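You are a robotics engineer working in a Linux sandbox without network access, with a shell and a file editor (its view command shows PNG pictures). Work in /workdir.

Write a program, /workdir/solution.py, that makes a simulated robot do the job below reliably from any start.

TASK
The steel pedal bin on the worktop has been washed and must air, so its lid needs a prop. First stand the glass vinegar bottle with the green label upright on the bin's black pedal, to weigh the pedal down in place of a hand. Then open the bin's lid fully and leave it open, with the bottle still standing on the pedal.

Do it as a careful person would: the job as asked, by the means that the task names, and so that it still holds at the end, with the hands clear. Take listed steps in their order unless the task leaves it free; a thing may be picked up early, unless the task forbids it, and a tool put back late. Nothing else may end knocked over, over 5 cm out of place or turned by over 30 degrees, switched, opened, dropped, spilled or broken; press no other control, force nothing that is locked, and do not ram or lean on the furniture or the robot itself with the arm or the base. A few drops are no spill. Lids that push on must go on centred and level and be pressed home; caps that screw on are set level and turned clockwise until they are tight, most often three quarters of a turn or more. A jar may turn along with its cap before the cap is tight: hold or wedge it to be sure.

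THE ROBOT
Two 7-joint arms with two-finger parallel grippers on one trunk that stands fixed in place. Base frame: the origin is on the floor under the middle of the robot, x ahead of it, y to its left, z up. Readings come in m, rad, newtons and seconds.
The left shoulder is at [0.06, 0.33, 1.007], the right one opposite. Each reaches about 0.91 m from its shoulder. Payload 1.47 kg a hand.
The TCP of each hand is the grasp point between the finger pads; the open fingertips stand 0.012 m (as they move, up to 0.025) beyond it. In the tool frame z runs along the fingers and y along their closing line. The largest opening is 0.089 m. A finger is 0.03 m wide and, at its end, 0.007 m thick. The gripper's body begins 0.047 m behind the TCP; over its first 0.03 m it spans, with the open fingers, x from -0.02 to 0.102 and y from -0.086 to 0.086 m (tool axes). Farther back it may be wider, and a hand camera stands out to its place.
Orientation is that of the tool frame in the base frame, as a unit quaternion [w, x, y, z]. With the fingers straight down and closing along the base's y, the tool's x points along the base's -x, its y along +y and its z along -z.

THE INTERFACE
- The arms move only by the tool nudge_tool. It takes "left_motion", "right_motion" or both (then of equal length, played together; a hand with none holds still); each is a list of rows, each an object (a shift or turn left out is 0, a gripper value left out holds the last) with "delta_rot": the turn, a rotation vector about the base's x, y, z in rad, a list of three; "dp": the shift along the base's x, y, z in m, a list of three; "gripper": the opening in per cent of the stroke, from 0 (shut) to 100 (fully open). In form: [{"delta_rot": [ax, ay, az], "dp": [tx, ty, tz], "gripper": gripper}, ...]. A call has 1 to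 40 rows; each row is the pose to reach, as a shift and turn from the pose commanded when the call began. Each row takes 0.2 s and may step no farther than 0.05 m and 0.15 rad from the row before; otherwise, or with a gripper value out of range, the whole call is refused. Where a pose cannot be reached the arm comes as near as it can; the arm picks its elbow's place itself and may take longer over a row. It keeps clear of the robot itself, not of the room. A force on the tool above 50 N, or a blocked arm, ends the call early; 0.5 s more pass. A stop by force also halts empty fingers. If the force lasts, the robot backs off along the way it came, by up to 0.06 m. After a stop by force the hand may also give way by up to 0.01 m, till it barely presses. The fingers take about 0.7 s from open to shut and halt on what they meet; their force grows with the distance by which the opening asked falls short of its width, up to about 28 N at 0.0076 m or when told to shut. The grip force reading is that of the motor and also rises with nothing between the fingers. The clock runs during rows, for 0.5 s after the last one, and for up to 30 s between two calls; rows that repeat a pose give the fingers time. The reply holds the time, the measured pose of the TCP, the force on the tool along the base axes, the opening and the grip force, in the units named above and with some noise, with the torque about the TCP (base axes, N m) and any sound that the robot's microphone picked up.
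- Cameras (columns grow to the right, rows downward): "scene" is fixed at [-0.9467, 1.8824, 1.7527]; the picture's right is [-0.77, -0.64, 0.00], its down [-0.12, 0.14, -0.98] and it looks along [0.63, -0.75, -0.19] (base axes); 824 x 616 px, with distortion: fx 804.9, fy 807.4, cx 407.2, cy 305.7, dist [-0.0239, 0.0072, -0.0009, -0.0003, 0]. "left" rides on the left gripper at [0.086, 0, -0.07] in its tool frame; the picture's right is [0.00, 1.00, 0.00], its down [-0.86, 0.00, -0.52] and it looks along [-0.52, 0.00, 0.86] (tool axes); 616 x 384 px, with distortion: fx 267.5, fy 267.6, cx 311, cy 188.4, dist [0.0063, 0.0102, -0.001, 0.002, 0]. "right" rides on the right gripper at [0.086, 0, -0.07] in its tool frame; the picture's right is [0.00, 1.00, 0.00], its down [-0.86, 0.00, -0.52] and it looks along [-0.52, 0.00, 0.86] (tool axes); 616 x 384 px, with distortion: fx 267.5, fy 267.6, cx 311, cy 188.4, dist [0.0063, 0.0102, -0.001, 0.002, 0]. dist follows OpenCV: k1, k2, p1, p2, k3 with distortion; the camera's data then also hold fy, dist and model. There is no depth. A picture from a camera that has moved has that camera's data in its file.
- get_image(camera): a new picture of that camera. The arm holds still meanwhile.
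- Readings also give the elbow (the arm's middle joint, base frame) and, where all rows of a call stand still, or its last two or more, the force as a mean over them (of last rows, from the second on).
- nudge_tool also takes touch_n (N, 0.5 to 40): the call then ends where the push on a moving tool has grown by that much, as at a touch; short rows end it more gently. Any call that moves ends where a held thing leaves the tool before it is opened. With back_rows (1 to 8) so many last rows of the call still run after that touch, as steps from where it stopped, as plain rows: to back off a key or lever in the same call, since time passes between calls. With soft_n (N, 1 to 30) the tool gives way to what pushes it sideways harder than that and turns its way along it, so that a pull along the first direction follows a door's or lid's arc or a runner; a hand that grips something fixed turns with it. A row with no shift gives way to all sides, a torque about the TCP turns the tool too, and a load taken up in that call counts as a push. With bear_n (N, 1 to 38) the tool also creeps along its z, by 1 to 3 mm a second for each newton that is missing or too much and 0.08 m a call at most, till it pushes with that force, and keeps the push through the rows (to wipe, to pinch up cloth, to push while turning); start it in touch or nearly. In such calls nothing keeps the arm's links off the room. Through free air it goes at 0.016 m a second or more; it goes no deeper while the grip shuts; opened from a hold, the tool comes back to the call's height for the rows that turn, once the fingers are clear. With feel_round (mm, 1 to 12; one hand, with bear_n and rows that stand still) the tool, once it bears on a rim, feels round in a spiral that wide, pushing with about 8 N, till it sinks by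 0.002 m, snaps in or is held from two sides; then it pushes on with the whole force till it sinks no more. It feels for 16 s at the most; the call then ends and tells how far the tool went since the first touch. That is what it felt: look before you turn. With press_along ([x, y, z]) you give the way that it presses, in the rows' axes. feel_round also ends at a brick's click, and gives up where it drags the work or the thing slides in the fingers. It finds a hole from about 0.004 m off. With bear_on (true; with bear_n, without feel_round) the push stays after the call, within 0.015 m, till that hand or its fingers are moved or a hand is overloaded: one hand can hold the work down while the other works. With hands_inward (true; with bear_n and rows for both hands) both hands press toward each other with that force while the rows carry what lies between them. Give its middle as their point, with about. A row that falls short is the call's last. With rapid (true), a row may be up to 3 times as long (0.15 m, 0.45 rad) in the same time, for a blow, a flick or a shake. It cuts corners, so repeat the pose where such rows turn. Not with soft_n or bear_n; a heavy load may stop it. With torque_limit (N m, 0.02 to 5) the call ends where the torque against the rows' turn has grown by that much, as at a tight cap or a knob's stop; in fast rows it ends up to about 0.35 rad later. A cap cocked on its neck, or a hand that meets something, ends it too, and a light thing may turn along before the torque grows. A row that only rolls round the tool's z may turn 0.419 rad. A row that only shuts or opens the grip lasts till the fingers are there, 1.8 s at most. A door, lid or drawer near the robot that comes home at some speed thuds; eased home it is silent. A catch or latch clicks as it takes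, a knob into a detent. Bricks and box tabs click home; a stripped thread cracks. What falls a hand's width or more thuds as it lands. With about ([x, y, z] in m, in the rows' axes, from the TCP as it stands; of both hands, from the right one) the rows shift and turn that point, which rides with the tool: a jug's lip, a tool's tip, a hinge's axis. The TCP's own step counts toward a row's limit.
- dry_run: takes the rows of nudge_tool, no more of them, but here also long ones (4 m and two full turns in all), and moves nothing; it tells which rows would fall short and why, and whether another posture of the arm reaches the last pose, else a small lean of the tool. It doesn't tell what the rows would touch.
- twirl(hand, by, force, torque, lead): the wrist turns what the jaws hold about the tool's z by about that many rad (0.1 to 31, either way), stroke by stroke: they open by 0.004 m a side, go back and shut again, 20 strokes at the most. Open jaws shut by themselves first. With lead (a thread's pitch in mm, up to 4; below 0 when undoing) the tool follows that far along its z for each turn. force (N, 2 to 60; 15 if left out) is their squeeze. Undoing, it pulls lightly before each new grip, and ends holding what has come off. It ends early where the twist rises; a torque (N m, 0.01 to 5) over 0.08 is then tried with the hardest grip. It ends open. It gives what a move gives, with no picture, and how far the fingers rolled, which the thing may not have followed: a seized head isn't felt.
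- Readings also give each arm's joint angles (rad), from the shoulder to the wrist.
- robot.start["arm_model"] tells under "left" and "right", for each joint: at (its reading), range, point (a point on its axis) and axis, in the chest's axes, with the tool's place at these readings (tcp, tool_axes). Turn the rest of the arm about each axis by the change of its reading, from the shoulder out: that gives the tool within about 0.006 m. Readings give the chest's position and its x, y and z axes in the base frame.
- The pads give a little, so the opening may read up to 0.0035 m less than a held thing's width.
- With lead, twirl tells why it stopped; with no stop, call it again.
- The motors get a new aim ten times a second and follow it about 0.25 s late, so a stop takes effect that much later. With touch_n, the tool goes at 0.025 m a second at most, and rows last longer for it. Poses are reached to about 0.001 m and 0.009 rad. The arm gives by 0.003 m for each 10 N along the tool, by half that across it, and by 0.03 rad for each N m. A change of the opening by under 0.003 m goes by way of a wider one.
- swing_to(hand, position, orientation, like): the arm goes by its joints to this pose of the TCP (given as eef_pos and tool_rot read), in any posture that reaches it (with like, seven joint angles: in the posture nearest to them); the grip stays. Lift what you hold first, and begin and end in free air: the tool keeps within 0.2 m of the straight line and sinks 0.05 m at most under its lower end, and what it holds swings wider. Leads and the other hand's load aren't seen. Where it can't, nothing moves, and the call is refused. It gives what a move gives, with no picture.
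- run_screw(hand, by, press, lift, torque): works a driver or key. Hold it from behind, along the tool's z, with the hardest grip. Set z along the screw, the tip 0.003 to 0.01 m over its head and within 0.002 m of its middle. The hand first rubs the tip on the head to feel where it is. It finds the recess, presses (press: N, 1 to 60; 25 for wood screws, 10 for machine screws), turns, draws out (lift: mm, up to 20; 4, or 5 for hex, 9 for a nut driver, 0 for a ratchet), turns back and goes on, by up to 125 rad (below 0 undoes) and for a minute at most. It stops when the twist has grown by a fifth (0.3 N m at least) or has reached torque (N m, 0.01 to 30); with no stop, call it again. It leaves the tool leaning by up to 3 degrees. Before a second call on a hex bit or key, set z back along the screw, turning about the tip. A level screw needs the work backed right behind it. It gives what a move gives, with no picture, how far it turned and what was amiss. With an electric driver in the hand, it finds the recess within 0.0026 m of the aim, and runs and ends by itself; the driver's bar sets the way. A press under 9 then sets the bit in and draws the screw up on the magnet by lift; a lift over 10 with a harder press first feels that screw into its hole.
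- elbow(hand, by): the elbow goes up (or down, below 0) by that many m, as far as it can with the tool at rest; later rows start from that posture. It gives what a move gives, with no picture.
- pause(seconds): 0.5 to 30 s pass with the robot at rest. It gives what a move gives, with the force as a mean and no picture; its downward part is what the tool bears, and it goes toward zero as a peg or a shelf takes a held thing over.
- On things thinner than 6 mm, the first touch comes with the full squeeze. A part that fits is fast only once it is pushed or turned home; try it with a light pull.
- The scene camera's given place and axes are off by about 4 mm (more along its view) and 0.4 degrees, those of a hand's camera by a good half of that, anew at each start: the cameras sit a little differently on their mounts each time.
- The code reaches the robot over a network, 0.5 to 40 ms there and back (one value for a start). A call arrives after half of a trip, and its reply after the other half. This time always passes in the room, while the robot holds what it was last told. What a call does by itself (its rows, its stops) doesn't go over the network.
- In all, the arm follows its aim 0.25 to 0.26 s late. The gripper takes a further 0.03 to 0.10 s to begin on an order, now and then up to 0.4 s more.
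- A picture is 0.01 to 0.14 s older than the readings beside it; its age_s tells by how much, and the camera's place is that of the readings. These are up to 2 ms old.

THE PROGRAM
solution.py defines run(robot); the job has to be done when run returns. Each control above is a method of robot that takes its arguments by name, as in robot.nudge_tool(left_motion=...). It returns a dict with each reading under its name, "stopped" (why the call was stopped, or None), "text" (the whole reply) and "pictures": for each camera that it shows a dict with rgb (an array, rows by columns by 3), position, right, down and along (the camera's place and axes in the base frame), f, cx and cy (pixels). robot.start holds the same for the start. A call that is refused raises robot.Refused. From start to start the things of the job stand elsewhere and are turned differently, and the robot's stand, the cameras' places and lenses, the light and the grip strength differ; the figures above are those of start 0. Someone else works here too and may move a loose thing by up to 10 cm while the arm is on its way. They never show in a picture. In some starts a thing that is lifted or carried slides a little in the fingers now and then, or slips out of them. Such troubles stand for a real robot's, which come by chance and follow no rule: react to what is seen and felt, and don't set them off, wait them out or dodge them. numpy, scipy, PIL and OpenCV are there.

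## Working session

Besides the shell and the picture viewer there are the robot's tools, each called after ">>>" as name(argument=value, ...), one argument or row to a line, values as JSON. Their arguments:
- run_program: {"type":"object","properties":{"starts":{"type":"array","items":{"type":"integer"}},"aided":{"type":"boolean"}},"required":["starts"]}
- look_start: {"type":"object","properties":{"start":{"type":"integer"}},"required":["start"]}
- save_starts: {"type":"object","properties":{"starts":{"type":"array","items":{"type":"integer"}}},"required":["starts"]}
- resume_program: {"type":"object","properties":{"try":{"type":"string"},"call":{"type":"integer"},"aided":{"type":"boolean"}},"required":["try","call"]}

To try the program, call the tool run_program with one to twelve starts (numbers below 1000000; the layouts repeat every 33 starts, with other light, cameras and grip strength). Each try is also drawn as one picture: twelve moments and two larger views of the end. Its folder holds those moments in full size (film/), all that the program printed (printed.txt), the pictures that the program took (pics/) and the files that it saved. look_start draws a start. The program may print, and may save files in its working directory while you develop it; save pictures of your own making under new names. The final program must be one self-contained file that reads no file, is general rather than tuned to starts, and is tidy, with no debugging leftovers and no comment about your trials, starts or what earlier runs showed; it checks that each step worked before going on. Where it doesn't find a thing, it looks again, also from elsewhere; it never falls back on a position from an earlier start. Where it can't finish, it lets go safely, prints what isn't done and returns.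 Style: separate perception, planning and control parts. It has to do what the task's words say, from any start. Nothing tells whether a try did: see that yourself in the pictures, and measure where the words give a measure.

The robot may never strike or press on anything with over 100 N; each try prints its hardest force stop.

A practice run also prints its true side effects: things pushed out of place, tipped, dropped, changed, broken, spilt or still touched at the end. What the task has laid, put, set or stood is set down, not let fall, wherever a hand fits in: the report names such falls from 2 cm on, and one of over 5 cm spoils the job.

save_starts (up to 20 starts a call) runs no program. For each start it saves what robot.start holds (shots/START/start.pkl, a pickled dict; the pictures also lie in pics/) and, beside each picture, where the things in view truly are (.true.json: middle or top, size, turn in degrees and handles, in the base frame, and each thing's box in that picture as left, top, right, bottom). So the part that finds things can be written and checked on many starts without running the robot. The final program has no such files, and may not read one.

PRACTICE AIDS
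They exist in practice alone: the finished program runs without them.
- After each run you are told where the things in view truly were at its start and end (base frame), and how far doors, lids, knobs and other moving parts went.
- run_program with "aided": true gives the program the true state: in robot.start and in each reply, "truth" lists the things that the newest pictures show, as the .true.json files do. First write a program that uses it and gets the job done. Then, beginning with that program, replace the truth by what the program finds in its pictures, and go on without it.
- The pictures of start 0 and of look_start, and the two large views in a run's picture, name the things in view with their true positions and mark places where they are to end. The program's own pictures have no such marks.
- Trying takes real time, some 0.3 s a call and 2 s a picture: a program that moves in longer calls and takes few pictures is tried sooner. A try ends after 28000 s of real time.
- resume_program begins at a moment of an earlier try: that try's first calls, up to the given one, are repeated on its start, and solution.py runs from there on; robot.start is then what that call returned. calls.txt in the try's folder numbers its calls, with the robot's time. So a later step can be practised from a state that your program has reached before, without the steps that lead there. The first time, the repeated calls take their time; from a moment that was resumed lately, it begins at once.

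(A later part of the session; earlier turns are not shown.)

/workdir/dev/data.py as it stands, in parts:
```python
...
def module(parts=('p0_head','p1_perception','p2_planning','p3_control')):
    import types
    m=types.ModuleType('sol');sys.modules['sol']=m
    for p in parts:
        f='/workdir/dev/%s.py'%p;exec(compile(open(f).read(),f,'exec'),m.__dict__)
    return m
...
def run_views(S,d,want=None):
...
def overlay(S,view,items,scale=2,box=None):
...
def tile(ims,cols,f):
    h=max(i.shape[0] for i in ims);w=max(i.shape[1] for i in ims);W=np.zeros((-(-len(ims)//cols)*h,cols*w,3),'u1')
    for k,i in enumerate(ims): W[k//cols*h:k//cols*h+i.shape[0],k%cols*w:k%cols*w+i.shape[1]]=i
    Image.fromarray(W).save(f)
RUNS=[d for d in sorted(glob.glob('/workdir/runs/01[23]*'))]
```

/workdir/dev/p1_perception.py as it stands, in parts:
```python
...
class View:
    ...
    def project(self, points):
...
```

```bash
cd /workdir/dev; cat p3_control.py; cat p9_log.py; cat data.py
```

```text
# ======================================================================================
# Control
# ======================================================================================

ROWS_PER_CALL = 37
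LEAST_WEIGHT = 4.0  # N; a hand that bears less holds no bottle


class Lost(Exception):
    """The bottle has left the fingers."""


class Body:
    """The robot: its latest readings, its arms and its cameras."""

    def __init__(self, robot):
        self.robot, self.reading = robot, robot.start
        self.arms = {side: Arm(self, side) for side in SIDES}

    def call(self, control, **arguments):
        """Run a control; return why it ended early, if it did."""
        self.reading = getattr(self.robot, control)(**arguments)
        return self.reading["stopped"]

    def view(self, camera, picture=None):
        picture = picture or self.robot.get_image(camera=camera)["pictures"][camera]
        return View(picture, np.vstack([MAST] + [arm.silhouette() for arm in self.arms.values()]))

    def first_views(self):
        return [self.view(camera, picture) for camera, picture in self.robot.start["pictures"].items()]


class Arm:
    """Motions of one arm, given as poses in the base frame."""

    def __init__(self, body, side):
        self.body, self.side = body, side
        self.chain = Chain(side, body.reading)
        self.home, self.home_spheres = self.pose, self.spheres()
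        position, orientation = self.home
        camera = body.reading["pictures"][side]
        self.mount = (camera["position"] - position) @ orientation, camera["along"] @ orientation

    def read(self, name):
        return np.array(self.body.reading[f"{self.side}_{name}"], float)

    @property
    def pose(self):
        return self.read("eef_pos"), Rotation.from_quat(np.roll(self.read("tool_rot"), -1)).as_matrix()

    @property
    def joints(self):
        return self.read("joint angles")

    @property
    def width(self):
        return float(self.read("gripper_width"))

    @property
    def load(self):
        return -self.read("contact_force")[2]

    def spheres(self):
        return np.column_stack([self.chain.spheres(self.joints[None], self.width)[0], SPHERE_RADIUS])

    def silhouette(self):
        """Spheres round what the arm hides from a camera, closely fitted at the fingers."""
        position, orientation = self.pose
        fingers = np.vstack([(FINGER_SPHERES + [0, self.width / 2, 0, 0]) * [1, sense, 1, 1] for sense in (1, -1)])
        fingers[:, :3] = position + fingers[:, :3] @ orientation.T
        return np.vstack([self.spheres()[~IS_FINGER], fingers])

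    def look(self):
        return self.body.view(self.side)

    def nudge(self, rows, **limits):
        return self.body.call("nudge_tool", **{f"{self.side}_motion": rows}, **limits)

    def shift(self, offset, count=1, spin=np.zeros(3), **limits):
        """Shift and turn the tool from where it was last sent, and let it come to rest."""
        shares = list(np.linspace(0, 1, count + 1)[1:]) + [1, 1, 1]
        rows = [{"dp": (share * offset).tolist(), "delta_rot": (share * spin).tolist()} for share in shares]
        return self.nudge(rows, **limits)

    def follow(self, poses, stride=0.02, spin=0.07, **limits):
        """Lead the tool through these poses; return why it stopped early, if it did."""
        path = [self.pose]
        for pose in poses:
            distance = np.linalg.norm(pose[0] - path[-1][0])
            angle = np.linalg.norm(turn_vector(pose[1] @ path[-1][1].T))
            path += blend(path[-1], pose, int(max(distance / stride, angle / spin)) + 1)
        for first in range(0, len(path) - 1, ROWS_PER_CALL):
            origin, *part = path[first:first + ROWS_PER_CALL + 1]
            rows = [{"dp": (position - origin[0]).tolist(), "delta_rot": turn_vector(orientation @ origin[1].T).tolist()}
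                    for position, orientation in part]
            stopped = self.nudge(rows + rows[-1:] * 3, **limits)
            if stopped:
                return stopped
        return None

    def reach(self, pose, tolerance=0.0015, **options):
        """Go to a pose and correct what is left; tell whether the tool got there."""
        for _ in range(3):
            if self.follow([pose], **options):
                return False
            if np.linalg.norm(self.pose[0] - pose[0]) < tolerance:
                break
        return np.linalg.norm(self.pose[0] - pose[0]) < 0.005

    def grip(self, opening):
        self.nudge([{"gripper": 100 * opening / STROKE}] * 6)

    def travel(self, plan):
        """Go along a plan's route; tell whether the arm came to stand as planned."""
        if self.follow(plan.route, stride=0.035, spin=0.11):
            return False
        for _ in range(3 if plan.moves_elbow else 0):
            rise = float(np.diff(self.chain.elbow_height(np.array([self.joints, plan.posture])))[0])
            if abs(rise) < 0.004 or self.body.call("elbow", hand=self.side, by=rise):
                break
        return np.abs(self.joints - plan.posture).max() < 0.25


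class Hold:
    """The bottle in a hand: where it hangs, and how it is set down."""

    def __init__(self, arm, cap):
        self.arm = arm
        position, orientation = arm.pose
        self.upright = UP @ orientation
        self.cap = (cap - position) @ orientation

    @property
    def foot(self):
        position, orientation = self.arm.pose
        return position + orientation @ (self.cap - CAP_MIDDLE * self.upright)

    def corrected(self, pose):
        """The tool's pose that puts the bottle where a grasp as planned would have it."""
        position, orientation = pose
        return position - orientation @ (self.cap - (CAP_MIDDLE - GRIP_HEIGHT) * self.upright), orientation

    def require(self):
        if self.arm.width < 1.2 * CAP_RADIUS:
            raise Lost

    def check(self):
        """See that the bottle is still held and note how it has slid; return the view."""
        self.require()
        view = self.arm.look()
        position, orientation = self.arm.pose
        cap = fit_held_cap(view, position + orientation @ self.cap)
        if cap is not None:
            self.cap = (cap - position) @ orientation
        return view

    def carry(self, poses, **options):
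        self.arm.follow([self.corrected(pose) for pose in poses], **options)
        self.require()

    def set_down(self, swing=np.zeros(3)):
        """Lower the bottle until its weight is borne, swinging it on by this turn; tell whether it stands."""
        for _ in range(4):
            if self.arm.shift(-0.021 * UP, 36, swing, touch_n=4.0):
                break
        for _ in range(8):
            self.require()
            if self.arm.load < LEAST_WEIGHT:
                return True
            self.arm.shift(-0.0007 * UP)
        return False

    def set_against_wall(self, bin_):
        """Swing the foot in against the bin's wall, where the cap gives in the fingers, and slide it down."""
        swing = FOOT_SWING * bin_.axes[:, 1]
        self.arm.shift(np.zeros(3), 10, swing)
        return self.set_down(swing / 2)


class Job:
    """The steps of the job, with their checks."""

    def __init__(self, robot):
        self.body = Body(robot)
        self.arms = self.body.arms
        self.bin = None
        self.bottle = None  # its foot, while it stands at a known place
        self.hold = None
        self.lid = 0.0
        self.weighted = False

    def nearest_arms(self, point):
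        return sorted(self.arms.values(), key=lambda arm: np.linalg.norm(arm.chain.shoulder - point))

    def other(self, arm):
        return next(other for other in self.arms.values() if other is not arm)

    def best_plan(self, arm, options, openings=None, parked=False, **changes):
        """The arm's best plan, or None; changes tell how the room differs while it does an option."""
        others = np.vstack([MAST, self.other(arm).home_spheres if parked else self.other(arm).spheres()])
        room = Room(self.bin, others, arm.chain.shoulder, self.bottle is not None, self.bottle, self.lid)
        return plan_motion(arm.chain, arm.joints, arm.width, room, options, replace(room, **changes),
                           openings or [arm.width])

    def take_up(self, arm, options, openings=None, **changes):
        """Bring the arm to the beginning of its best option; return that option's settings, or None."""
        for _ in range(3):
            plan = self.best_plan(arm, options, openings, **changes)
            if plan is None or arm.travel(plan):
                return plan and plan.settings
        return None

    def engage(self, options_for, openings, **changes):
        """Let the arm that is better placed take up a step, with the other out of its way."""
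        options = {arm: options_for(arm) for arm in self.arms.values()}
        plans = {arm: self.best_plan(arm, options[arm], openings, True, **changes) for arm in options}
        for arm in sorted((arm for arm in plans if plans[arm]), key=lambda arm: plans[arm].cost):
            other = self.other(arm)
            if np.linalg.norm(other.pose[0] - other.home[0]) > 0.01:
                self.take_up(other, [Option(other.home, [other.home])])
            elif arm.travel(plans[arm]):
                return arm, plans[arm].settings
            settings = self.take_up(arm, options[arm], openings, **changes)
            if settings:
                return arm, settings
        return None

    # ---------------------------------------------------------------------- looking

    def look_at(self, target, centre, azimuth, distances, heights, spread=0.5):
        """A hand's view of target from round about centre, or None if no hand gets there."""
        for arm in self.nearest_arms(centre + distances[0] * heading(azimuth)):
            if self.take_up(arm, look_options(arm.mount, target, centre, azimuth, spread, distances, heights)):
                return arm.look()
        return None

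    def find_bin_roughly(self):
        views = self.body.first_views()
        foot = find_bin(views)
        if foot is None:
            raise Failure("the bin was not found")
        self.bin = Bin(foot, bearing(self.nearest_arms(foot)[0].chain.shoulder - foot))
        return views

    def survey_bin(self, views):
        """Find the bin's place and its pedal's bearing from close by."""
        for swing in (0, 0.7, -0.7):
            view = self.look_at(self.bin.to_base([0.1, 0, 0.17]), self.bin.foot, self.bin.front + swing,
                                (0.38, 0.44, 0.33), (0.45, 0.52, 0.6))
            if view is None:
                continue
            views.append(view)
            fitted = fit_bin(views, self.bin.foot)
            if fitted is not None:
                self.bin = fitted
                return
        raise Failure("the bin's pedal was not found")

    def find_bottle(self, views):
        """Look along the worktop on both sides of the bin until the bottle is seen."""
        self.bottle = None
        for side in (0.15, 0.4, -0.15, -0.4, 0.0):
            place = self.bin.to_base([0.08, side, 0])
            view = self.look_at(place + 0.14 * UP, place, self.bin.front, (0.3, 0.36, 0.24), (0.45, 0.52, 0.6))
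            if view is None:
                continue
            views += [view]
            self.bin = fit_bin(views, self.bin.foot) or self.bin
            self.bottle = find_bottle(views, self.bin)
            if self.bottle is not None:
                return
        raise Failure("the bottle was not found")

    # ---------------------------------------------------------------------- the bottle

    def plan_carry(self):
        for to_pedal in (True, False):
            chosen = self.engage(lambda arm: carry_options(self.bin, self.bottle, arm.chain.shoulder, to_pedal),
                                 CARRY_OPENINGS, bottle=None)
            if chosen:
                return chosen
        raise Failure("no arm can bring the bottle to the pedal")

    def pick(self, arm, carry):
        """Close in on the cap, watching it, and take it; tell whether the bottle is held."""
        arm.grip(APPROACH_OPENING)
        planned = self.bottle
        for back in (0.07, 0.035, 0.0):
            cap = fit_cap(arm.look(), self.bottle + CAP_MIDDLE * UP)
            if cap is not None:
                self.bottle = cap - CAP_MIDDLE * UP
            if cap is None or np.linalg.norm(self.bottle - planned) > 0.02:
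                arm.follow([carry.grasp(planned, APPROACH)])
                return False
            arm.reach(carry.grasp(self.bottle, back), stride=0.012)
        arm.grip(0)
        if abs(arm.width - 2 * CAP_RADIUS) > 0.006:
            self.release(arm)
            return False
        self.hold = Hold(arm, self.bottle + CAP_MIDDLE * UP)
        self.hold.check()
        return True

    def release(self, arm):
        self.hold = None
        arm.grip(RELEASE_OPENING)
        arm.follow([backed_off(arm.pose, RETREAT)], stride=0.012)

    def bring(self, arm, carry):
        """Carry the held bottle to its place and stand it there."""
        hold, start = self.hold, self.bottle
        hold.carry([carry.grasp(start + CARRY_LIFT * UP)], stride=0.005)
        hold.check()
        hold.carry(carry.transfer(self.bin, start))
        hold.check()
        if carry.to_pedal:
            hold.carry([carry.raised(self.bin, start)], stride=0.012)
            hold.check()
            hover = carry.holding(self.bin, OVER_PEDAL, HOVER_LIFT)
            hold.carry([hover], stride=0.012)
            hold.check()
            hold.carry([hover])
        if not (hold.set_against_wall(self.bin) if carry.to_pedal else hold.set_down()):
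            raise Failure("nothing was felt under the bottle")
        self.bottle = hold.foot
        self.release(arm)
        return carry.to_pedal

    def weigh_pedal(self):
        for _ in range(8):
            arm, carry = self.plan_carry()
            try:
                placed = self.pick(arm, carry) and self.bring(arm, carry)
            except Lost:
                placed = False
                self.release(arm)
            if placed and bottle_stands([arm.look()], self.bin):
                self.weighted = True
                return
            views = [self.body.view("scene")]
            self.bottle = None
            self.survey_bin(views)
            self.find_bottle(views)
        raise Failure("the bottle would not stand on the pedal")

    # ---------------------------------------------------------------------- the lid

    def plan_opening(self, from_shut):
        options = opening_options(self.bin, from_shut)
        chosen = self.engage(lambda arm: options, [0.0] * len(options[0].poses), lid=None)
        if not chosen:
            raise Failure("no arm can reach the lid")
        chosen[0].grip(0)
        return chosen

    def raise_lid(self, arm, opening):
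        """Feel for the wall under the tab and raise the lid from there; tell whether that went freely."""
        arm.reach(opening.under_tab(self.bin, 0.004))
        if not arm.shift(-0.026 * self.bin.axes[:, 0], 36, touch_n=2.0):
            arm.follow([opening.under_tab(self.bin, 0.08)])
            return False
        position, orientation = arm.pose
        gap = np.linalg.norm(self.bin.to_local(position + FINGERTIP @ orientation.T)[:, :2], axis=1).min() - BIN_RADIUS
        self.bin = replace(self.bin, foot=self.bin.to_base([gap, 0, 0]))
        arm.reach(opening.under_tab(self.bin), stride=0.005)
        if arm.follow(opening.raising(self.bin, 0, LID_RELEASED, 21), stride=0.005, touch_n=8.0):
            raise Failure("the lid did not rise freely")
        self.body.call("pause", seconds=1.5)
        return True

    def push_lid(self, arm, opening):
        """Push the raised lid on until its stop is felt, and draw the hand back."""
        arm.follow(opening.pushing(self.bin, LID_RELEASED - 0.05, LID_RELEASED - 0.05, 1), stride=0.012)
        if not arm.follow(opening.pushing(self.bin, LID_RELEASED, LID_NEARLY_OPEN, 7), stride=0.004, touch_n=3.0):
            arm.follow(opening.pushing(self.bin, LID_NEARLY_OPEN, LID_OVERTRAVEL, 2), stride=0.0007, touch_n=1.5)
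        arm.follow([opening.withdrawn(self.bin)])

    def open_lid(self):
        for _ in range(3):
            from_shut = self.lid < LID_RELEASED
            arm, opening = self.plan_opening(from_shut)
            if not from_shut or self.raise_lid(arm, opening):
                self.push_lid(arm, opening)
                self.lid = LID_OPEN
            views = [arm.look(), self.body.view("scene")]
            view = self.look_at(self.bin.to_base([0.05, 0, 0.25]), self.bin.foot, self.bin.front,
                                (0.42, 0.48, 0.36), (0.45, 0.52, 0.6))
            views += [view] if view else []
            self.lid = lid_angle(views, self.bin)
            self.weighted = bottle_stands(views, self.bin)
            if not self.weighted:
                raise Failure("the bottle is no longer seen on the pedal")
            if self.lid > LID_NEARLY_OPEN:
                return
        raise Failure("the lid would not stay fully open")

    # ---------------------------------------------------------------------- all of it

    def do(self):
        views = self.find_bin_roughly()
        self.survey_bin(views)
        self.find_bottle(views)
        self.weigh_pedal()
        self.open_lid()

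    def let_go(self):
        if self.hold is not None:
            arm = self.hold.arm
            self.hold.set_down()
            self.release(arm)


def run(robot):
    job = Job(robot)
    try:
        job.do()
        print("Done: the bottle stands on the pedal and the lid is fully open.")
    except (Failure, robot.Refused) as reason:
        job.let_go()
        missing = "the lid is not fully open" if job.weighted else "the bottle is not on the pedal under an open lid"
        print(f"Not done: {missing} ({reason}).")


import json,sys,time,traceback,pickle
np.set_printoptions(precision=4,suppress=True,linewidth=200)
if 'TRUE' not in globals(): TRUE={}
LOG=[];JOB=[]
def _note(r):
    for t in r.get('truth',[]) or []:
        if t['name']=='lid' and (abs(t['size'][0]-.032)>.002 or abs(t['size'][2]-.018)>.003): continue
        if t['name']=='condiment bottle' and abs(t['size'][2]-.233)>.003: continue
        TRUE[t['name']]=t
def _stack(): return '>'.join(f.name for f in traceback.extract_stack()[:-2] if f.name in STEPS)
STEPS={'find_bin_roughly','survey_bin','find_bottle','plan_carry','pick','release','bring','check','creep_to_wall','lower','straighten','plan_opening','raise_lid','push_lid','open_lid','weigh_pedal','make_way','travel','look_at','grip','carry','reach','torque','scan','let_go','inspect','set_down','set_against_wall','regain','confirm'}
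def _tb():
    p=TRUE['pedal'];f=unit((np.array(p['centre'])-p['pivot'])*[1,1,0])
    a=bearing(np.cross(p['axis'],UP)*np.sign(np.cross(p['axis'],UP)@f))
    return Bin(np.array(p['pivot'])*[1,1,0]+.095*heading(a)+[0,0,.914],a)
def _state():
    try:
        t=TRUE['condiment bottle'];B=_tb()
        return 'B %s tilt %s cap %s bin %s lid %s'%(B.to_local(t['centre']).round(4),t['tilt'],B.to_local(TRUE.get('lid',t)['centre']).round(4),B.foot[:2].round(3),TRUE['pedal bin lid']['now'])
    except Exception: return ''
class Spy:
    def __init__(s,robot):
        s.r=robot;s.start=robot.start;s.Refused=robot.Refused;s.n=0;s.last=robot.start;_note(robot.start);s.f=open('log.txt','w')
        pickle.dump({k:v for k,v in robot.start.items() if k!='pictures'},open('start.pkl','wb'))
    def __getattr__(s,name):
        def f(**kw):
            s.n+=1;t0=time.process_time()
            try: r=getattr(s.r,name)(**kw)
            except s.Refused as e:
                print(s.n,name,'REFUSED',_stack(),e,file=s.f,flush=True);s.n-=1;raise
            _note(r)
            if name=='get_image':
                LOG.append(dict(n=s.n,camera=kw['camera'],step=_stack(),truth=r.get('truth'),known=dict(TRUE),reading={k:v for k,v in s.last.items() if k not in('pictures','truth','text','arm_model')}))
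                json.dump(LOG,open('views.json','w'),default=lambda o:o.tolist())
                print(s.n,'IMG',kw['camera'],_stack(),_state(),file=s.f,flush=True)
            else:
                s.last=r
                h=kw.get('hand') or next((x for x in SIDES if x+'_motion' in kw),None) or getattr(s,'h','left');s.h=h
                print(s.n,'t%.0f'%r['time_s'],name[:5],h[0],_stack(),'p',r[h+'_eef_pos'],'F',r[h+'_contact_force'],'T',r[h+'_wrist_torque'],'w',r[h+'_gripper_width'],'q',(np.round(r[h+'_joint angles'],2).tolist() if name!='pause' else ''),(('like',np.round(kw['like'],2).tolist(),'MISS '+r['text'][:200] if np.abs(np.array(kw['like'])-r[h+'_joint angles']).max()>.1 else '') if name=='swing_to' else ''),_state(),('STOP '+r['stopped'][:90]) if r['stopped'] else '',file=s.f,flush=True)
            return r
        return f
_travel=Arm.travel
def travel(self,plan):
    ok=_travel(self,plan);print('   PLAN',self.side,'cost %.2f rise %.2f dev %.2f'%(plan.cost,plan.moves_elbow,np.abs(self.joints-plan.posture).max()),plan.settings if not isinstance(plan.settings,tuple) else '',file=SPY.f,flush=True);return ok
Arm.travel=travel
_run=run
def run(robot):
    global SPY
    SPY=Spy(robot)
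    try: _run(SPY)
    finally: print(SPY.n,'calls; cpu %.0f'%time.process_time(),_state())
import json,pickle,glob,os,sys,numpy as np
from PIL import Image
sys.path.insert(0,'/workdir/dev')
def module(parts=('p0_head','p1_perception','p2_planning','p3_control')):
    import types
    m=types.ModuleType('sol');sys.modules['sol']=m
    for p in parts:
        f='/workdir/dev/%s.py'%p;exec(compile(open(f).read(),f,'exec'),m.__dict__)
    return m
def pic(f):
    c=json.load(open(f.replace('.png','.json')));c['rgb']=np.array(Image.open(f).convert('RGB'))
    for k in('position','right','down','along'): c[k]=np.array(c[k])
    return c
def note(T,l):
    for t in l or []:
        if t['name']=='lid' and (abs(t['size'][0]-.032)>.002 or abs(t['size'][2]-.018)>.003): continue
        if t['name']=='condiment bottle' and abs(t['size'][2]-.233)>.003: continue
        T[t['name']]=t
def true_bin(S,T):
    p=T['pedal'];f=S.unit((np.array(p['centre'])-p['pivot'])*[1,1,0]);c=np.cross(p['axis'],S.UP);a=S.bearing(c*np.sign(c@f))
    a=np.round(a/(np.pi/4))*np.pi/4 if abs(S.wrap(4*a*2))/8<.012 else a
    return S.Bin(np.array(p['pivot'])*[1,1,0]+.095*S.heading(a)+[0,0,.914],a)
_L={}
def layout_truth(n):
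    if not _L:
        for d in glob.glob('/workdir/shots/*'):
            T=_L.setdefault(int(d.split('/')[-1])%33,{})
            for f in glob.glob(d+'/pics/*.true.json'):
                j=json.load(open(f));note(T,j if isinstance(j,list) else j.get('things'))
    return _L[n%33]
class R:
    def __init__(s,start): s.start=start
def shot(S,n):
    st=pickle.load(open('/workdir/shots/%d/start.pkl'%n,'rb'))
    b=S.Body(R(st));return b,dict(zip(st['pictures'],b.first_views())),layout_truth(n)
SHOTS=sorted(int(d.split('/')[-1]) for d in glob.glob('/workdir/shots/*'))
def run_views(S,d,want=None):
    st=pickle.load(open(d+'/start.pkl','rb'));st['pictures']={c:pic(d+'/pics/000_%s.png'%c) for c in('scene','left','right')}
    b=S.Body(R(st));first=b.first_views() if want is None or want('first',0) else None
    fs=[f for f in sorted(glob.glob(d+'/pics/*.png')) if not os.path.basename(f).startswith('000')]
    out=[]
    for k,(f,v) in enumerate(zip(fs,json.load(open(d+'/views.json')))):
        if want and not want(v['step'],k): continue
        b.reading=v['reading'];v['file']=f;v['view']=b.view(v['camera'],pic(f));v['k']=k
        v['pose']=b.arms[v['camera']].pose if v['camera']!='scene' else None
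        out.append(v)
    return b,first,out
def overlay(S,view,items,scale=2,box=None):
    import cv2
    im=cv2.resize((view.rgb**.6*255).astype('u1'),None,fx=scale,fy=scale,interpolation=cv2.INTER_CUBIC)
    for shape,o,ax in items:
        p,px,n,k=S.laid_on(view,shape,o,ax)
        if not len(p): continue
        off,cl=view.crossings(px,n,k,3);q=(cl*np.exp(-.5*off**2)).max(1)
        for u,nn,kk,qq in zip(px,n,k,q):
            c=(0,255,0) if qq>.5 else (255,255,0) if qq>.2 else (255,0,0)
            u=(u+.5)*scale-.5;cv2.circle(im,tuple(np.round(u*16).astype(int)),24,c,-1,cv2.LINE_AA,4)
            if kk: cv2.line(im,tuple(np.round(u).astype(int)),tuple(np.round(u+6*nn).astype(int)),(0,255,255))
    if box: im=im[box[1]*scale:box[3]*scale,box[0]*scale:box[2]*scale]
    return im
def tile(ims,cols,f):
    h=max(i.shape[0] for i in ims);w=max(i.shape[1] for i in ims);W=np.zeros((-(-len(ims)//cols)*h,cols*w,3),'u1')
    for k,i in enumerate(ims): W[k//cols*h:k//cols*h+i.shape[0],k%cols*w:k%cols*w+i.shape[1]]=i
    Image.fromarray(W).save(f)
RUNS=[d for d in sorted(glob.glob('/workdir/runs/01[23]*'))]
```

```bash
cd /workdir/dev; ls; ls ../runs; cat t_all.py; cat lg.sh; cat two.sh; cat fake.py | head -80; cat p1_truth.py
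```

```text
build.sh
camlib.py
carve.py
carve2.py
data.py
e1.py
e2.py
e3.py
e4.py
e5.py
e6.py
e7.py
fake.py
iktest.py
lg.sh
p0_head.py
p1_perception.py
p1_truth.py
p2_planning.py
p3_control.py
p9_log.py
par.sh
plantest.py
pp.sh
sheet.py
sp.py
t_all.py
t_cal.py
t_fit.py
t_glob.py
two.sh
xlib.py
zero.py
003_start0
004_start0
005_start0
006_start0
007_start0
008_start0
009_start0
010_start0
010_start23
010_start7
011_start3
012_start1
012_start10
012_start11
012_start12
012_start2
012_start3
012_start4
012_start5
012_start6
012_start7
012_start8
012_start9
013_start1
013_start10
013_start13
013_start14
013_start15
013_start16
013_start17
013_start18
013_start6
013_start7
import sys,time;sys.path.insert(0,'/workdir/dev')
from data import *
np.set_printoptions(precision=1,suppress=True,linewidth=250,sign=' ')
S=module();rng=np.random.default_rng(0);N=[];S.NOTE=lambda *a:N.append(' '.join(map(str,a)))
for d in sys.argv[1:]:
    b,f,V=run_views(S,d,lambda s,k:s!='first');B=None;bo=None;sights=[];out=[d[-7:]];held=None;lidv=[];N.clear()
    if len(V)<11: continue
    for v in V:
        w=v['view'];K=v['known'];TB=true_bin(S,K);st=v['step']
        c=np.array(K['condiment bottle']['centre'])
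        cap=np.array(K.get('lid',{'centre':c+[0,0,.1]})['centre']);ax=S.unit(cap-c) if K['condiment bottle']['tilt'] else S.UP;cap=c+.109*ax
        eb=lambda X:None if X is None else TB.to_local(X.foot)*1000
        eo=lambda p:(p-cap)@TB.axes*1000
        if v['k']<2:
            X=S.fit_bin(w,TB.foot+rng.normal(0,.03,3));B=X or B or TB
            out+=['yaw %.1f'%np.degrees(S.wrap(X.front-TB.front)) if X else 'NOBIN']
            if v['k']==1: bo=S.find_bottle([V[0]['view'],w],B);out+=['bin',eb(B),'find',bo and eo(bo.cap)];bo=bo or S.Bottle(cap)
        elif st.endswith('pick'):
            X=S.fit_bottle(w,bo,.005)
            if X is None: out+=['NOCAP',N[-1]];continue
            sights.append((w.eye,X.cap));bo=S.Bottle(S.triangulate(bo.cap*[1,1,0]+[0,0,B.foot[2]+.225],(.02,.02,.003),sights))
            if v['k']==4: out+=['tri',eo(bo.cap)]
        elif st.endswith('check'):
            p,R=v['pose']
            if held is None: held=(bo.cap-p)@R;up=S.UP@R
            X=S.fit_bottle(w,S.Bottle(p+R@held,R@up),.004,.05)
            if X is None: out+=['NOHELD',N[-1]];continue
            cp=S.triangulate(p+R@held,(.0015,.0015,.01),[(w.eye,X.cap)]);held=(cp-p)@R
            if v['k']==9:
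                B2=S.track_bin(w,B);out+=['| hover rel',B2 and eo(cp)-eb(B2),'old',(eo(cp)-eb(B))[:1],'tilt',np.degrees((X.axis-ax)@TB.axes)[:2]];B=B2 or B
        elif st=='weigh_pedal':
            X=S.fit_bottle(w,S.Bottle(B.to_base([.1525,.016,.044+.225])),.006);B2=S.track_bin(w,B)
            out+=['| stood',X and B2 and (eo(X.cap)-eb(B2))]
        elif st.startswith('open'):
            lidv.append(w)
            if 'look' in st:
                a=S.lid_angle(lidv,B);out+=[N[-1]]
                X=S.fit_bottle(w,S.Bottle(B.to_base([.177,.016,.26]),B.axes@[.11,0,.994]),.008,.03);out+=['end',X is not None]
    print(*out)
sed 's/weigh_pedal>//; s/open_lid>//; s/ bin \[[^]]*\]//; s/stopped in row \([0-9]*\) ([a-z]* hand): \(.\{25\}\).*/r\1 \2/; s/  */ /g; s/, / /g; s/ nudge / /; s/ cap \[[^]]*\]//' $1 | if [ -z "$Q" ]; then sed 's/ q \[[^]]*\]//'; else cat; fi
#!/bin/bash
# two.sh script args... : splits args over two processes
s=$1;shift;a=();b=();i=0
for x in "$@"; do if ((i%2)); then b+=($x); else a+=($x); fi; ((i++)); done
export OMP_NUM_THREADS=1 OPENBLAS_NUM_THREADS=1
python3 $s "${a[@]}" > /tmp/two_a.txt 2>&1 &
python3 $s "${b[@]}" > /tmp/two_b.txt 2>&1
wait; cat /tmp/two_a.txt /tmp/two_b.txt
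"""Kinematic stand-in for the robot, to try the planning sequence offline."""
import sys,pickle,json,time,os
exec(''.join(open('dev/'+f).read() for f in['p0_head.py','p1_truth.py','p2_planning.py','p3_control.py']))
np.set_printoptions(precision=2,suppress=True,linewidth=200)
def truth(s):
    T={}
    for c in ['scene','left','right']:
        for t in json.load(open(f'shots/{s}/pics/000_{c}.true.json'))['things']: T.setdefault(t['name'],t)
    p=T['pedal'];f=unit((np.array(p['centre'])-p['pivot'])*[1,1,0]);a=round(bearing(f)/(np.pi/4))*np.pi/4
    return Bin(np.array(p['pivot'])*[1,1,0]+.095*heading(a)+[0,0,.914],a),np.array(T['condiment bottle']['centre'][:2]+[.914])
class Fake:
    class Refused(Exception): pass
    def __init__(s,n):
        s.start=pickle.load(open(f'shots/{n%33}/start.pkl','rb'));s.B,s.foot=truth(n%33)
        if n>=33:
            rg=np.random.default_rng(n)
            while True:
                l=s.B.to_local(s.foot)+rg.uniform(.05,.1)*heading(rg.uniform(0,7))
                if -.03<l[0]<.19 and np.hypot(*l[:2])>.18: s.foot=s.B.to_base(l);break
        s.foot0=s.foot;s.ch={h:Chain(h,s.start) for h in SIDES};s.q={h:s.ch[h].at.copy() for h in SIDES};s.w={h:STROKE for h in SIDES};s.held=None;s.load=0
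        s.start={**s.start,**s.read()}
    def read(s,stop=None):
        r={'stopped':stop}
        for h in SIDES:
            p,R,_=s.ch[h].pose(s.q[h][None])
            r.update({h+'_eef_pos':p[0],h+'_tool_rot':np.roll(Rotation.from_matrix(R[0]).as_quat(),1),h+'_joint angles':s.q[h],h+'_gripper_width':s.w[h],h+'_contact_force':[0,0,-s.load],h+'_wrist_torque':[0,0,0]})
        return r
    def nudge_tool(s,touch_n=None,**kw):
        h=[k for k in kw if k.endswith('_motion')][0][:-7];ch=s.ch[h];p0,R0,_=ch.pose(s.q[h][None])
        for row in kw[h+'_motion']:
            p=p0+row.get('dp',[0,0,0]);R=turn(row.get('delta_rot',[0,0,0]))@R0
            for _ in range(3): q,e=ch.step(s.q[h][None],p,R);s.q[h]=q[0]
            if e[0]>.003: print('   SHORT',e)
            if 'gripper' in row:
                near=np.linalg.norm(p[0]-s.foot-GRIP_HEIGHT*UP)<.02;s.w[h]=max(row['gripper']/100*STROKE,.0305*near)
                if near and row['gripper']==0: s.held=h
                elif s.held==h: s.held=None
            if s.held==h:
                s.foot=p[0]-GRIP_HEIGHT*UP;l=s.B.to_local(s.foot);floor=PEDAL_TOP if abs(l[1])<.05 else 0
                s.load=8.4*(l[2]>floor+.0005)
                if touch_n and not s.load: return s.read('touch')
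            elif touch_n:
                l=s.B.to_local(p[0]+FINGERTIP@R[0].T)
                if (np.hypot(l[:,0],l[:,1])<BIN_RADIUS)[l[:,2]<.345].any() or (l[:,0].min()<-.14 and touch_n<2): return s.read('touch')
        return s.read()
    def elbow(s,hand,by):
        ch=s.ch[hand];q=s.q[hand][None];goal=ch.elbow_height(q)[0]+.8*by;p,R,_=ch.pose(q)
        for _ in range(100):
            n=.02*np.linalg.svd(ch.pose(q)[2])[2][:,-1];g=(ch.elbow_height(q+n)-ch.elbow_height(q-n))[0]
            if (goal-ch.elbow_height(q)[0])*by<=0: break
            q=ch.step(q+n*np.sign(g*by),p,R)[0]
        s.q[hand]=q[0];return s.read()
    def pause(s,seconds): return s.read()
    def get_image(s,camera): return {'pictures':{camera:1}}
true_bin=lambda:F.B;true_cap=lambda:F.foot+CAP_MIDDLE*UP
TRUE.update({'pedal':1,'condiment bottle':1})
bottle_stands=lambda *a,**k:True;lid_angle=lambda *a,**k:LID_OPEN
if os.path.exists('dev/fake_more.py'): exec(open('dev/fake_more.py').read())
_t=Arm.travel
def travel(self,plan):
    ok=_t(self,plan);c=plan.settings
    d='C%s%s'%('' if c.to_pedal else '-STAGE',np.degrees([c.pitch,c.swivel,wrap(c.pick_yaw+c.swivel-F.B.front-np.pi)]).round()) if isinstance(c,Carry) else 'L%s'%np.degrees([c.skew,c.first_pitch,c.last_pitch]) if isinstance(c,Opening) else ''
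    OUT.append('%s%s %.1f%s%s'%(self.side[0],d,plan.cost,'e'*plan.moves_elbow,'' if ok else ' MISS'));return ok
Arm.travel=travel
for n in map(int,sys.argv[1:]):
    F=Fake(n);OUT=[];t0=time.time()
    try: Job(F).do();res='ok'
    except Failure as e: res='FAIL '+str(e)
    print(n,n%33,F.B.to_local(F.foot0)[:2],'%.0fs'%(time.time()-t0),res,'|'.join(OUT),flush=True)


TRUE={}
class View:
    def __init__(self,picture,spheres): self.picture=picture;self.spheres=spheres
def true_bin():
    p=TRUE['pedal'];f=unit((np.array(p['centre'])-p['pivot'])*[1,1,0]);a=bearing(f)
    a=bearing(np.cross(p['axis'],UP)*np.sign(np.cross(p['axis'],UP)@f))
    return Bin(np.array(p['pivot'])*[1,1,0]+.095*heading(a)+[0,0,.914],a)
def true_cap(): return np.array(TRUE['condiment bottle']['centre'])+[0,0,.109]
def find_bin(views): return true_bin().foot if 'pedal' in TRUE else np.array(TRUE['pedal bin lid']['centre'][:2]+[.914])
def fit_bin(views,foot): return true_bin() if 'pedal' in TRUE else None
def find_bottle(views,b): return true_cap()-CAP_MIDDLE*UP if 'condiment bottle' in TRUE else None
def fit_cap(view,guess): return true_cap()
def fit_held_cap(view,guess): return true_cap()
def bottle_stands(views,b):
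    t=TRUE['condiment bottle'];return t['tilt']<10 and b.to_local(t['centre'])[2]>.12
def lid_angle(views,b): return np.radians(TRUE['pedal bin lid']['now'])
```

```bash
cd /workdir/dev; d=$(ls -d ../runs/013* | head -1); echo $d; ./lg.sh $d/log.txt | cut -c1-220; ls $d/pics
```

```text
../runs/013_start1
1 t6 r survey_bin>look_at>travel>travel p [0.2119 -0.5875 1.3168] F [0.1 0.3 -0.6] T [0.0 -0.03 -0.01] w 0.0889 B [0.154 0.363 0.116] tilt 0 lid -0.0 
 PLAN right cost 0.44 rise 0.00 dev 0.03 
2 IMG right survey_bin>look_at B [0.154 0.363 0.116] tilt 0 lid -0.0
3 t11 r find_bottle>look_at>travel>travel p [0.1338 -0.7766 1.3211] F [0.6 0.5 -0.5] T [0.0 0.0 0.01] w 0.0889 B [0.154 0.363 0.116] tilt 0 lid -0.0 
 PLAN right cost 1.41 rise 0.00 dev 0.05 
4 IMG right find_bottle>look_at B [0.154 0.363 0.116] tilt 0 lid -0.0
5 t20 r plan_carry>travel>travel p [0.2465 -1.0457 1.249] F [0.5 0.5 0.5] T [0.0 0.03 0.0] w 0.0889 B [0.154 0.363 0.116] tilt 0 lid -0.0 
 PLAN right cost 1.85 rise 0.00 dev 0.05 Carry(pitch=np.float64(0.6981317007977318) pick_yaw=np.float64(-1.0281184022125427) swivel=np.float64(1.0281184022125416) flank=1 to_pedal=True)
6 t22 r pick>grip p [0.2465 -1.0457 1.249] F [0.3 0.5 -0.5] T [0.01 0.01 0.0] w 0.066 B [0.154 0.363 0.116] tilt 0 lid -0.0 
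7 IMG right pick B [0.154 0.363 0.116] tilt 0 lid -0.0
8 t25 r pick>reach p [0.2651 -1.0771 1.1896] F [-1.0 0.1 -0.8] T [0.0 -0.04 0.02] w 0.066 B [0.154 0.363 0.116] tilt 0 lid -0.0 
9 t26 r pick>reach p [0.2648 -1.0792 1.1894] F [0.9 -0.3 -0.1] T [0.01 0.01 0.0] w 0.066 B [0.154 0.363 0.116] tilt 0 lid -0.0 
10 IMG right pick B [0.154 0.363 0.116] tilt 0 lid -0.0
11 t28 r pick>reach p [0.2768 -1.0963 1.1594] F [1.4 -0.5 -0.3] T [-0.01 -0.02 0.0] w 0.066 B [0.154 0.363 0.116] tilt 0 lid -0.0 
12 t29 r pick>reach p [0.2752 -1.0952 1.1605] F [-0.9 0.3 0.1] T [0.0 0.01 -0.03] w 0.066 B [0.154 0.363 0.116] tilt 0 lid -0.0 
13 IMG right pick B [0.154 0.363 0.116] tilt 0 lid -0.0
14 t31 r pick>reach p [0.2859 -1.1141 1.1338] F [0.9 0.5 -0.1] T [-0.04 0.01 -0.01] w 0.066 B [0.154 0.363 0.116] tilt 0 lid -0.0 
15 t32 r pick>reach p [0.2858 -1.1123 1.1315] F [-0.1 0.1 0.0] T [-0.01 -0.03 0.01] w 0.066 B [0.154 0.363 0.116] tilt 0 lid -0.0 
16 t34 r pick>grip p [0.2857 -1.1123 1.1315] F [0.3 -0.3 0.3] T [-0.03 0.0 -0.02] w 0.0311 B [0.154 0.363 0.116] tilt 0 lid -0.0 
17 IMG right pick>check B [0.154 0.363 0.116] tilt 0 lid -0.0
18 t37 r bring>carry p [0.2846 -1.1118 1.1501] F [0.1 -0.1 -7.6] T [0.04 0.04 0.01] w 0.0311 B [0.155 0.363 0.135] tilt 0 lid -0.0 
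19 IMG right bring>check B [0.155 0.363 0.135] tilt 0 lid -0.0
20 t43 r bring>carry p [0.2771 -0.848 1.1489] F [-0.6 0.3 -8.3] T [-0.01 -0.01 -0.01] w 0.0311 B [0.162 0.098 0.134] tilt 0 lid -0.0 
21 IMG right bring>check B [0.162 0.098 0.134] tilt 0 lid -0.0
22 t45 r bring>carry p [0.2776 -0.8468 1.1893] F [0.5 0.0 -8.0] T [0.0 -0.03 0.01] w 0.0311 B [0.161 0.097 0.174] tilt 0 lid -0.0 
23 IMG right bring>check B [0.161 0.097 0.174] tilt 0 lid -0.0
24 t48 r bring>carry p [0.2784 -0.7662 1.1904] F [-1.2 -0.5 -8.2] T [-0.02 0.01 0.03] w 0.0311 B [0.161 0.017 0.175] tilt 0 lid -0.0 
25 IMG right bring>check B [0.161 0.017 0.175] tilt 0 lid -0.0
26 t49 r bring>carry p [0.2792 -0.7645 1.1902] F [0.3 0.1 -8.3] T [0.0 -0.01 0.01] w 0.0311 B [0.16 0.015 0.175] tilt 0 lid -0.0 
27 t52 r bring>set_against_wall p [0.279 -0.7642 1.1898] F [-1.0 0.2 -7.9] T [0.02 0.25 0.01] w 0.0311 B [0.157 0.014 0.175] tilt 2 lid -0.0 
28 t58 r bring>set_against_wall>set_down p [0.2789 -0.7648 1.1765] F [-0.4 -0.5 -6.0] T [-0.11 0.09 0.0] w 0.0311 B [0.157 0.015 0.161] tilt 2 lid -0.0 STOP r29 the force on the tool cha
29 t60 r bring>set_against_wall>set_down p [0.2794 -0.765 1.1765] F [0.1 0.1 -7.5] T [-0.06 0.16 -0.01] w 0.0311 B [0.157 0.015 0.161] tilt 2 lid -0.0 
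30 t61 r bring>set_against_wall>set_down p [0.2788 -0.7651 1.1765] F [-0.1 -0.5 -4.7] T [-0.05 0.06 -0.01] w 0.0311 B [0.157 0.015 0.161] tilt 2 lid -0.0 
31 t62 r bring>set_against_wall>set_down p [0.279 -0.7643 1.1764] F [0.6 -0.9 -1.0] T [-0.08 0.14 0.01] w 0.0311 B [0.157 0.015 0.161] tilt 2 lid -0.0 
32 t66 r bring>release>grip p [0.2785 -0.7647 1.1754] F [-0.3 0.1 -0.3] T [-0.02 0.01 -0.02] w 0.0529 B [0.152 0.015 0.16 ] tilt 0 lid -0.0 
33 t69 r bring>release p [0.22 -0.7652 1.2582] F [0.3 0.5 -0.4] T [0.0 0.03 0.01] w 0.0529 B [0.152 0.015 0.16 ] tilt 0 lid -0.0 
34 IMG right weigh_pedal B [0.152 0.015 0.16 ] tilt 0 lid -0.0
35 t76 r plan_opening>travel>travel p [0.2012 -0.7506 1.26] F [-0.1 -0.5 0.8] T [0.0 0.02 -0.01] w 0.0529 B [0.152 0.015 0.16 ] tilt 0 lid -0.0 
 PLAN right cost 0.35 rise 0.00 dev 0.01 Opening(skew=np.float64(0.0) first_pitch=np.float64(0.4363323129985824) last_pitch=np.float64(0.17453292519943295) lever=0.2)
36 t78 r plan_opening>grip p [0.2011 -0.7505 1.26] F [0.2 0.0 0.6] T [-0.01 0.03 -0.02] w 0.0002 B [0.152 0.015 0.16 ] tilt 0 lid -0.0 
37 t80 r raise_lid>reach p [0.2786 -0.7485 1.2442] F [0.0 -0.1 -0.4] T [0.0 0.02 -0.01] w 0.0002 B [0.152 0.015 0.16 ] tilt 0 lid -0.0 
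38 t81 r raise_lid>reach p [0.2782 -0.75 1.2459] F [-0.1 -0.6 -0.4] T [0.03 -0.03 0.01] w 0.0002 B [0.152 0.015 0.16 ] tilt 0 lid -0.0 
39 t86 r raise_lid p [0.2897 -0.7505 1.2461] F [-0.2 -0.2 -0.5] T [0.01 -0.02 -0.02] w 0.0002 B [0.152 0.015 0.16 ] tilt 0 lid -0.0 STOP r20 the force on the tool cha
40 t87 r raise_lid>reach p [0.2811 -0.749 1.2439] F [-0.8 -1.4 0.4] T [-0.04 -0.05 -0.01] w 0.0002 B [0.152 0.015 0.16 ] tilt 0 lid -0.0 
41 t96 r raise_lid p [0.3247 -0.7506 1.3991] F [-0.6 -1.2 -0.1] T [0.03 -0.03 0.03] w 0.0002 B [0.159 0.015 0.146] tilt 3 lid 33.5 
42 t102 r raise_lid p [0.4183 -0.7511 1.478] F [0.1 0.4 -0.3] T [0.0 0.0 0.0] w 0.0002 B [0.165 0.015 0.132] tilt 7 lid 68.2 
43 t104 pause r raise_lid p [0.4183 -0.7511 1.4779] F [-0.1 -0.3 0.3] T [0.0 0.03 0.0] w 0.0002 q B [0.165 0.015 0.132] tilt 7 lid 68.2 
44 t106 r push_lid p [0.4308 -0.7495 1.4225] F [0.1 -0.3 0.7] T [0.0 0.0 0.01] w 0.0002 B [0.165 0.015 0.132] tilt 7 lid 68.2 
45 t113 r push_lid p [0.5261 -0.7498 1.4533] F [0.5 0.2 0.2] T [-0.01 0.0 0.03] w 0.0002 B [0.165 0.015 0.132] tilt 7 lid 87.1 
46 t121 r push_lid p [0.5504 -0.7515 1.4532] F [0.4 0.6 0.0] T [0.02 0.0 -0.02] w 0.0002 B [0.165 0.015 0.132] tilt 7 lid 94.0 STOP r39 the force on the tool cha
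47 t124 r push_lid p [0.3474 -0.7497 1.4734] F [-0.5 -0.6 -0.4] T [-0.01 0.01 -0.01] w 0.0002 B [0.165 0.015 0.132] tilt 7 lid 94.0 
48 IMG right open_lid B [0.165 0.015 0.132] tilt 7 lid 94.0
49 IMG scene open_lid B [0.165 0.015 0.132] tilt 7 lid 94.0
50 t130 r look_at>travel>travel p [0.1368 -0.6773 1.3459] F [-0.4 -0.3 -0.1] T [-0.02 0.01 0.0] w 0.0002 B [0.165 0.015 0.132] tilt 7 lid 94.0 
 PLAN right cost 0.43 rise 0.00 dev 0.04 
51 IMG right look_at B [0.165 0.015 0.132] tilt 7 lid 94.0
000_left.json
000_left.png
000_right.json
000_right.png
000_scene.json
000_scene.png
003_right.json
003_right.png
006_right.json
006_right.png
010_right.json
010_right.png
014_right.json
014_right.png
017_right.json
017_right.png
022_right.json
022_right.png
024_right.json
024_right.png
027_right.json
027_right.png
029_right.json
029_right.png
031_right.json
031_right.png
043_right.json
043_right.png
064_right.json
064_right.png
065_scene.json
065_scene.png
067_right.json
067_right.png
```

```bash
cd /workdir/dev; cat > t_held.py <<'EOF'
import sys;sys.path.insert(0,'/workdir/dev')
from data import *
S=module();ims=[]
for d in RUNS[:22:2]:
    b,f,V=run_views(S,d,lambda s,k:k in(5,9))
    for v in V[-1:]:
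        w=v['view'];K=v['known'];c=np.array(K['condiment bottle']['centre']);cap=c+.109*S.UP
        u=w.project(cap).round().astype(int)
        p,R=v['pose'];print(d[-8:],'pitch %.0f'%np.degrees(-np.arcsin(R[2,2])),(w.eye-cap).round(3),u)
        ims.append(overlay(S,w,[(S.bottle_edges,cap,np.eye(3))],3,(u[0]-70,max(u[1]-110,0),u[0]+70,u[1]+60)))
tile(ims,4,'/tmp/a.png')
EOF
python3 t_held.py
```

```text
_start11 pitch 47 [ 0.001 -0.114 -0.012] [313 300]
2_start2 pitch 47 [-0.001  0.117 -0.012] [313 298]
2_start4 pitch 47 [-0.082 -0.081 -0.013] [309 300]
2_start8 pitch 47 [-0.082 -0.082 -0.014] [312 303]
3_start1 pitch 40 [-0.11   0.    -0.027] [310 301]
_start13 pitch 50 [-0.079  0.079 -0.009] [310 304]
_start15 pitch 50 [-0.079 -0.079 -0.008] [311 299]
_start17 pitch 40 [-0.077 -0.077 -0.027] [312 304]
3_start6 pitch 30 [ 0.002 -0.104 -0.044] [315 298]
```

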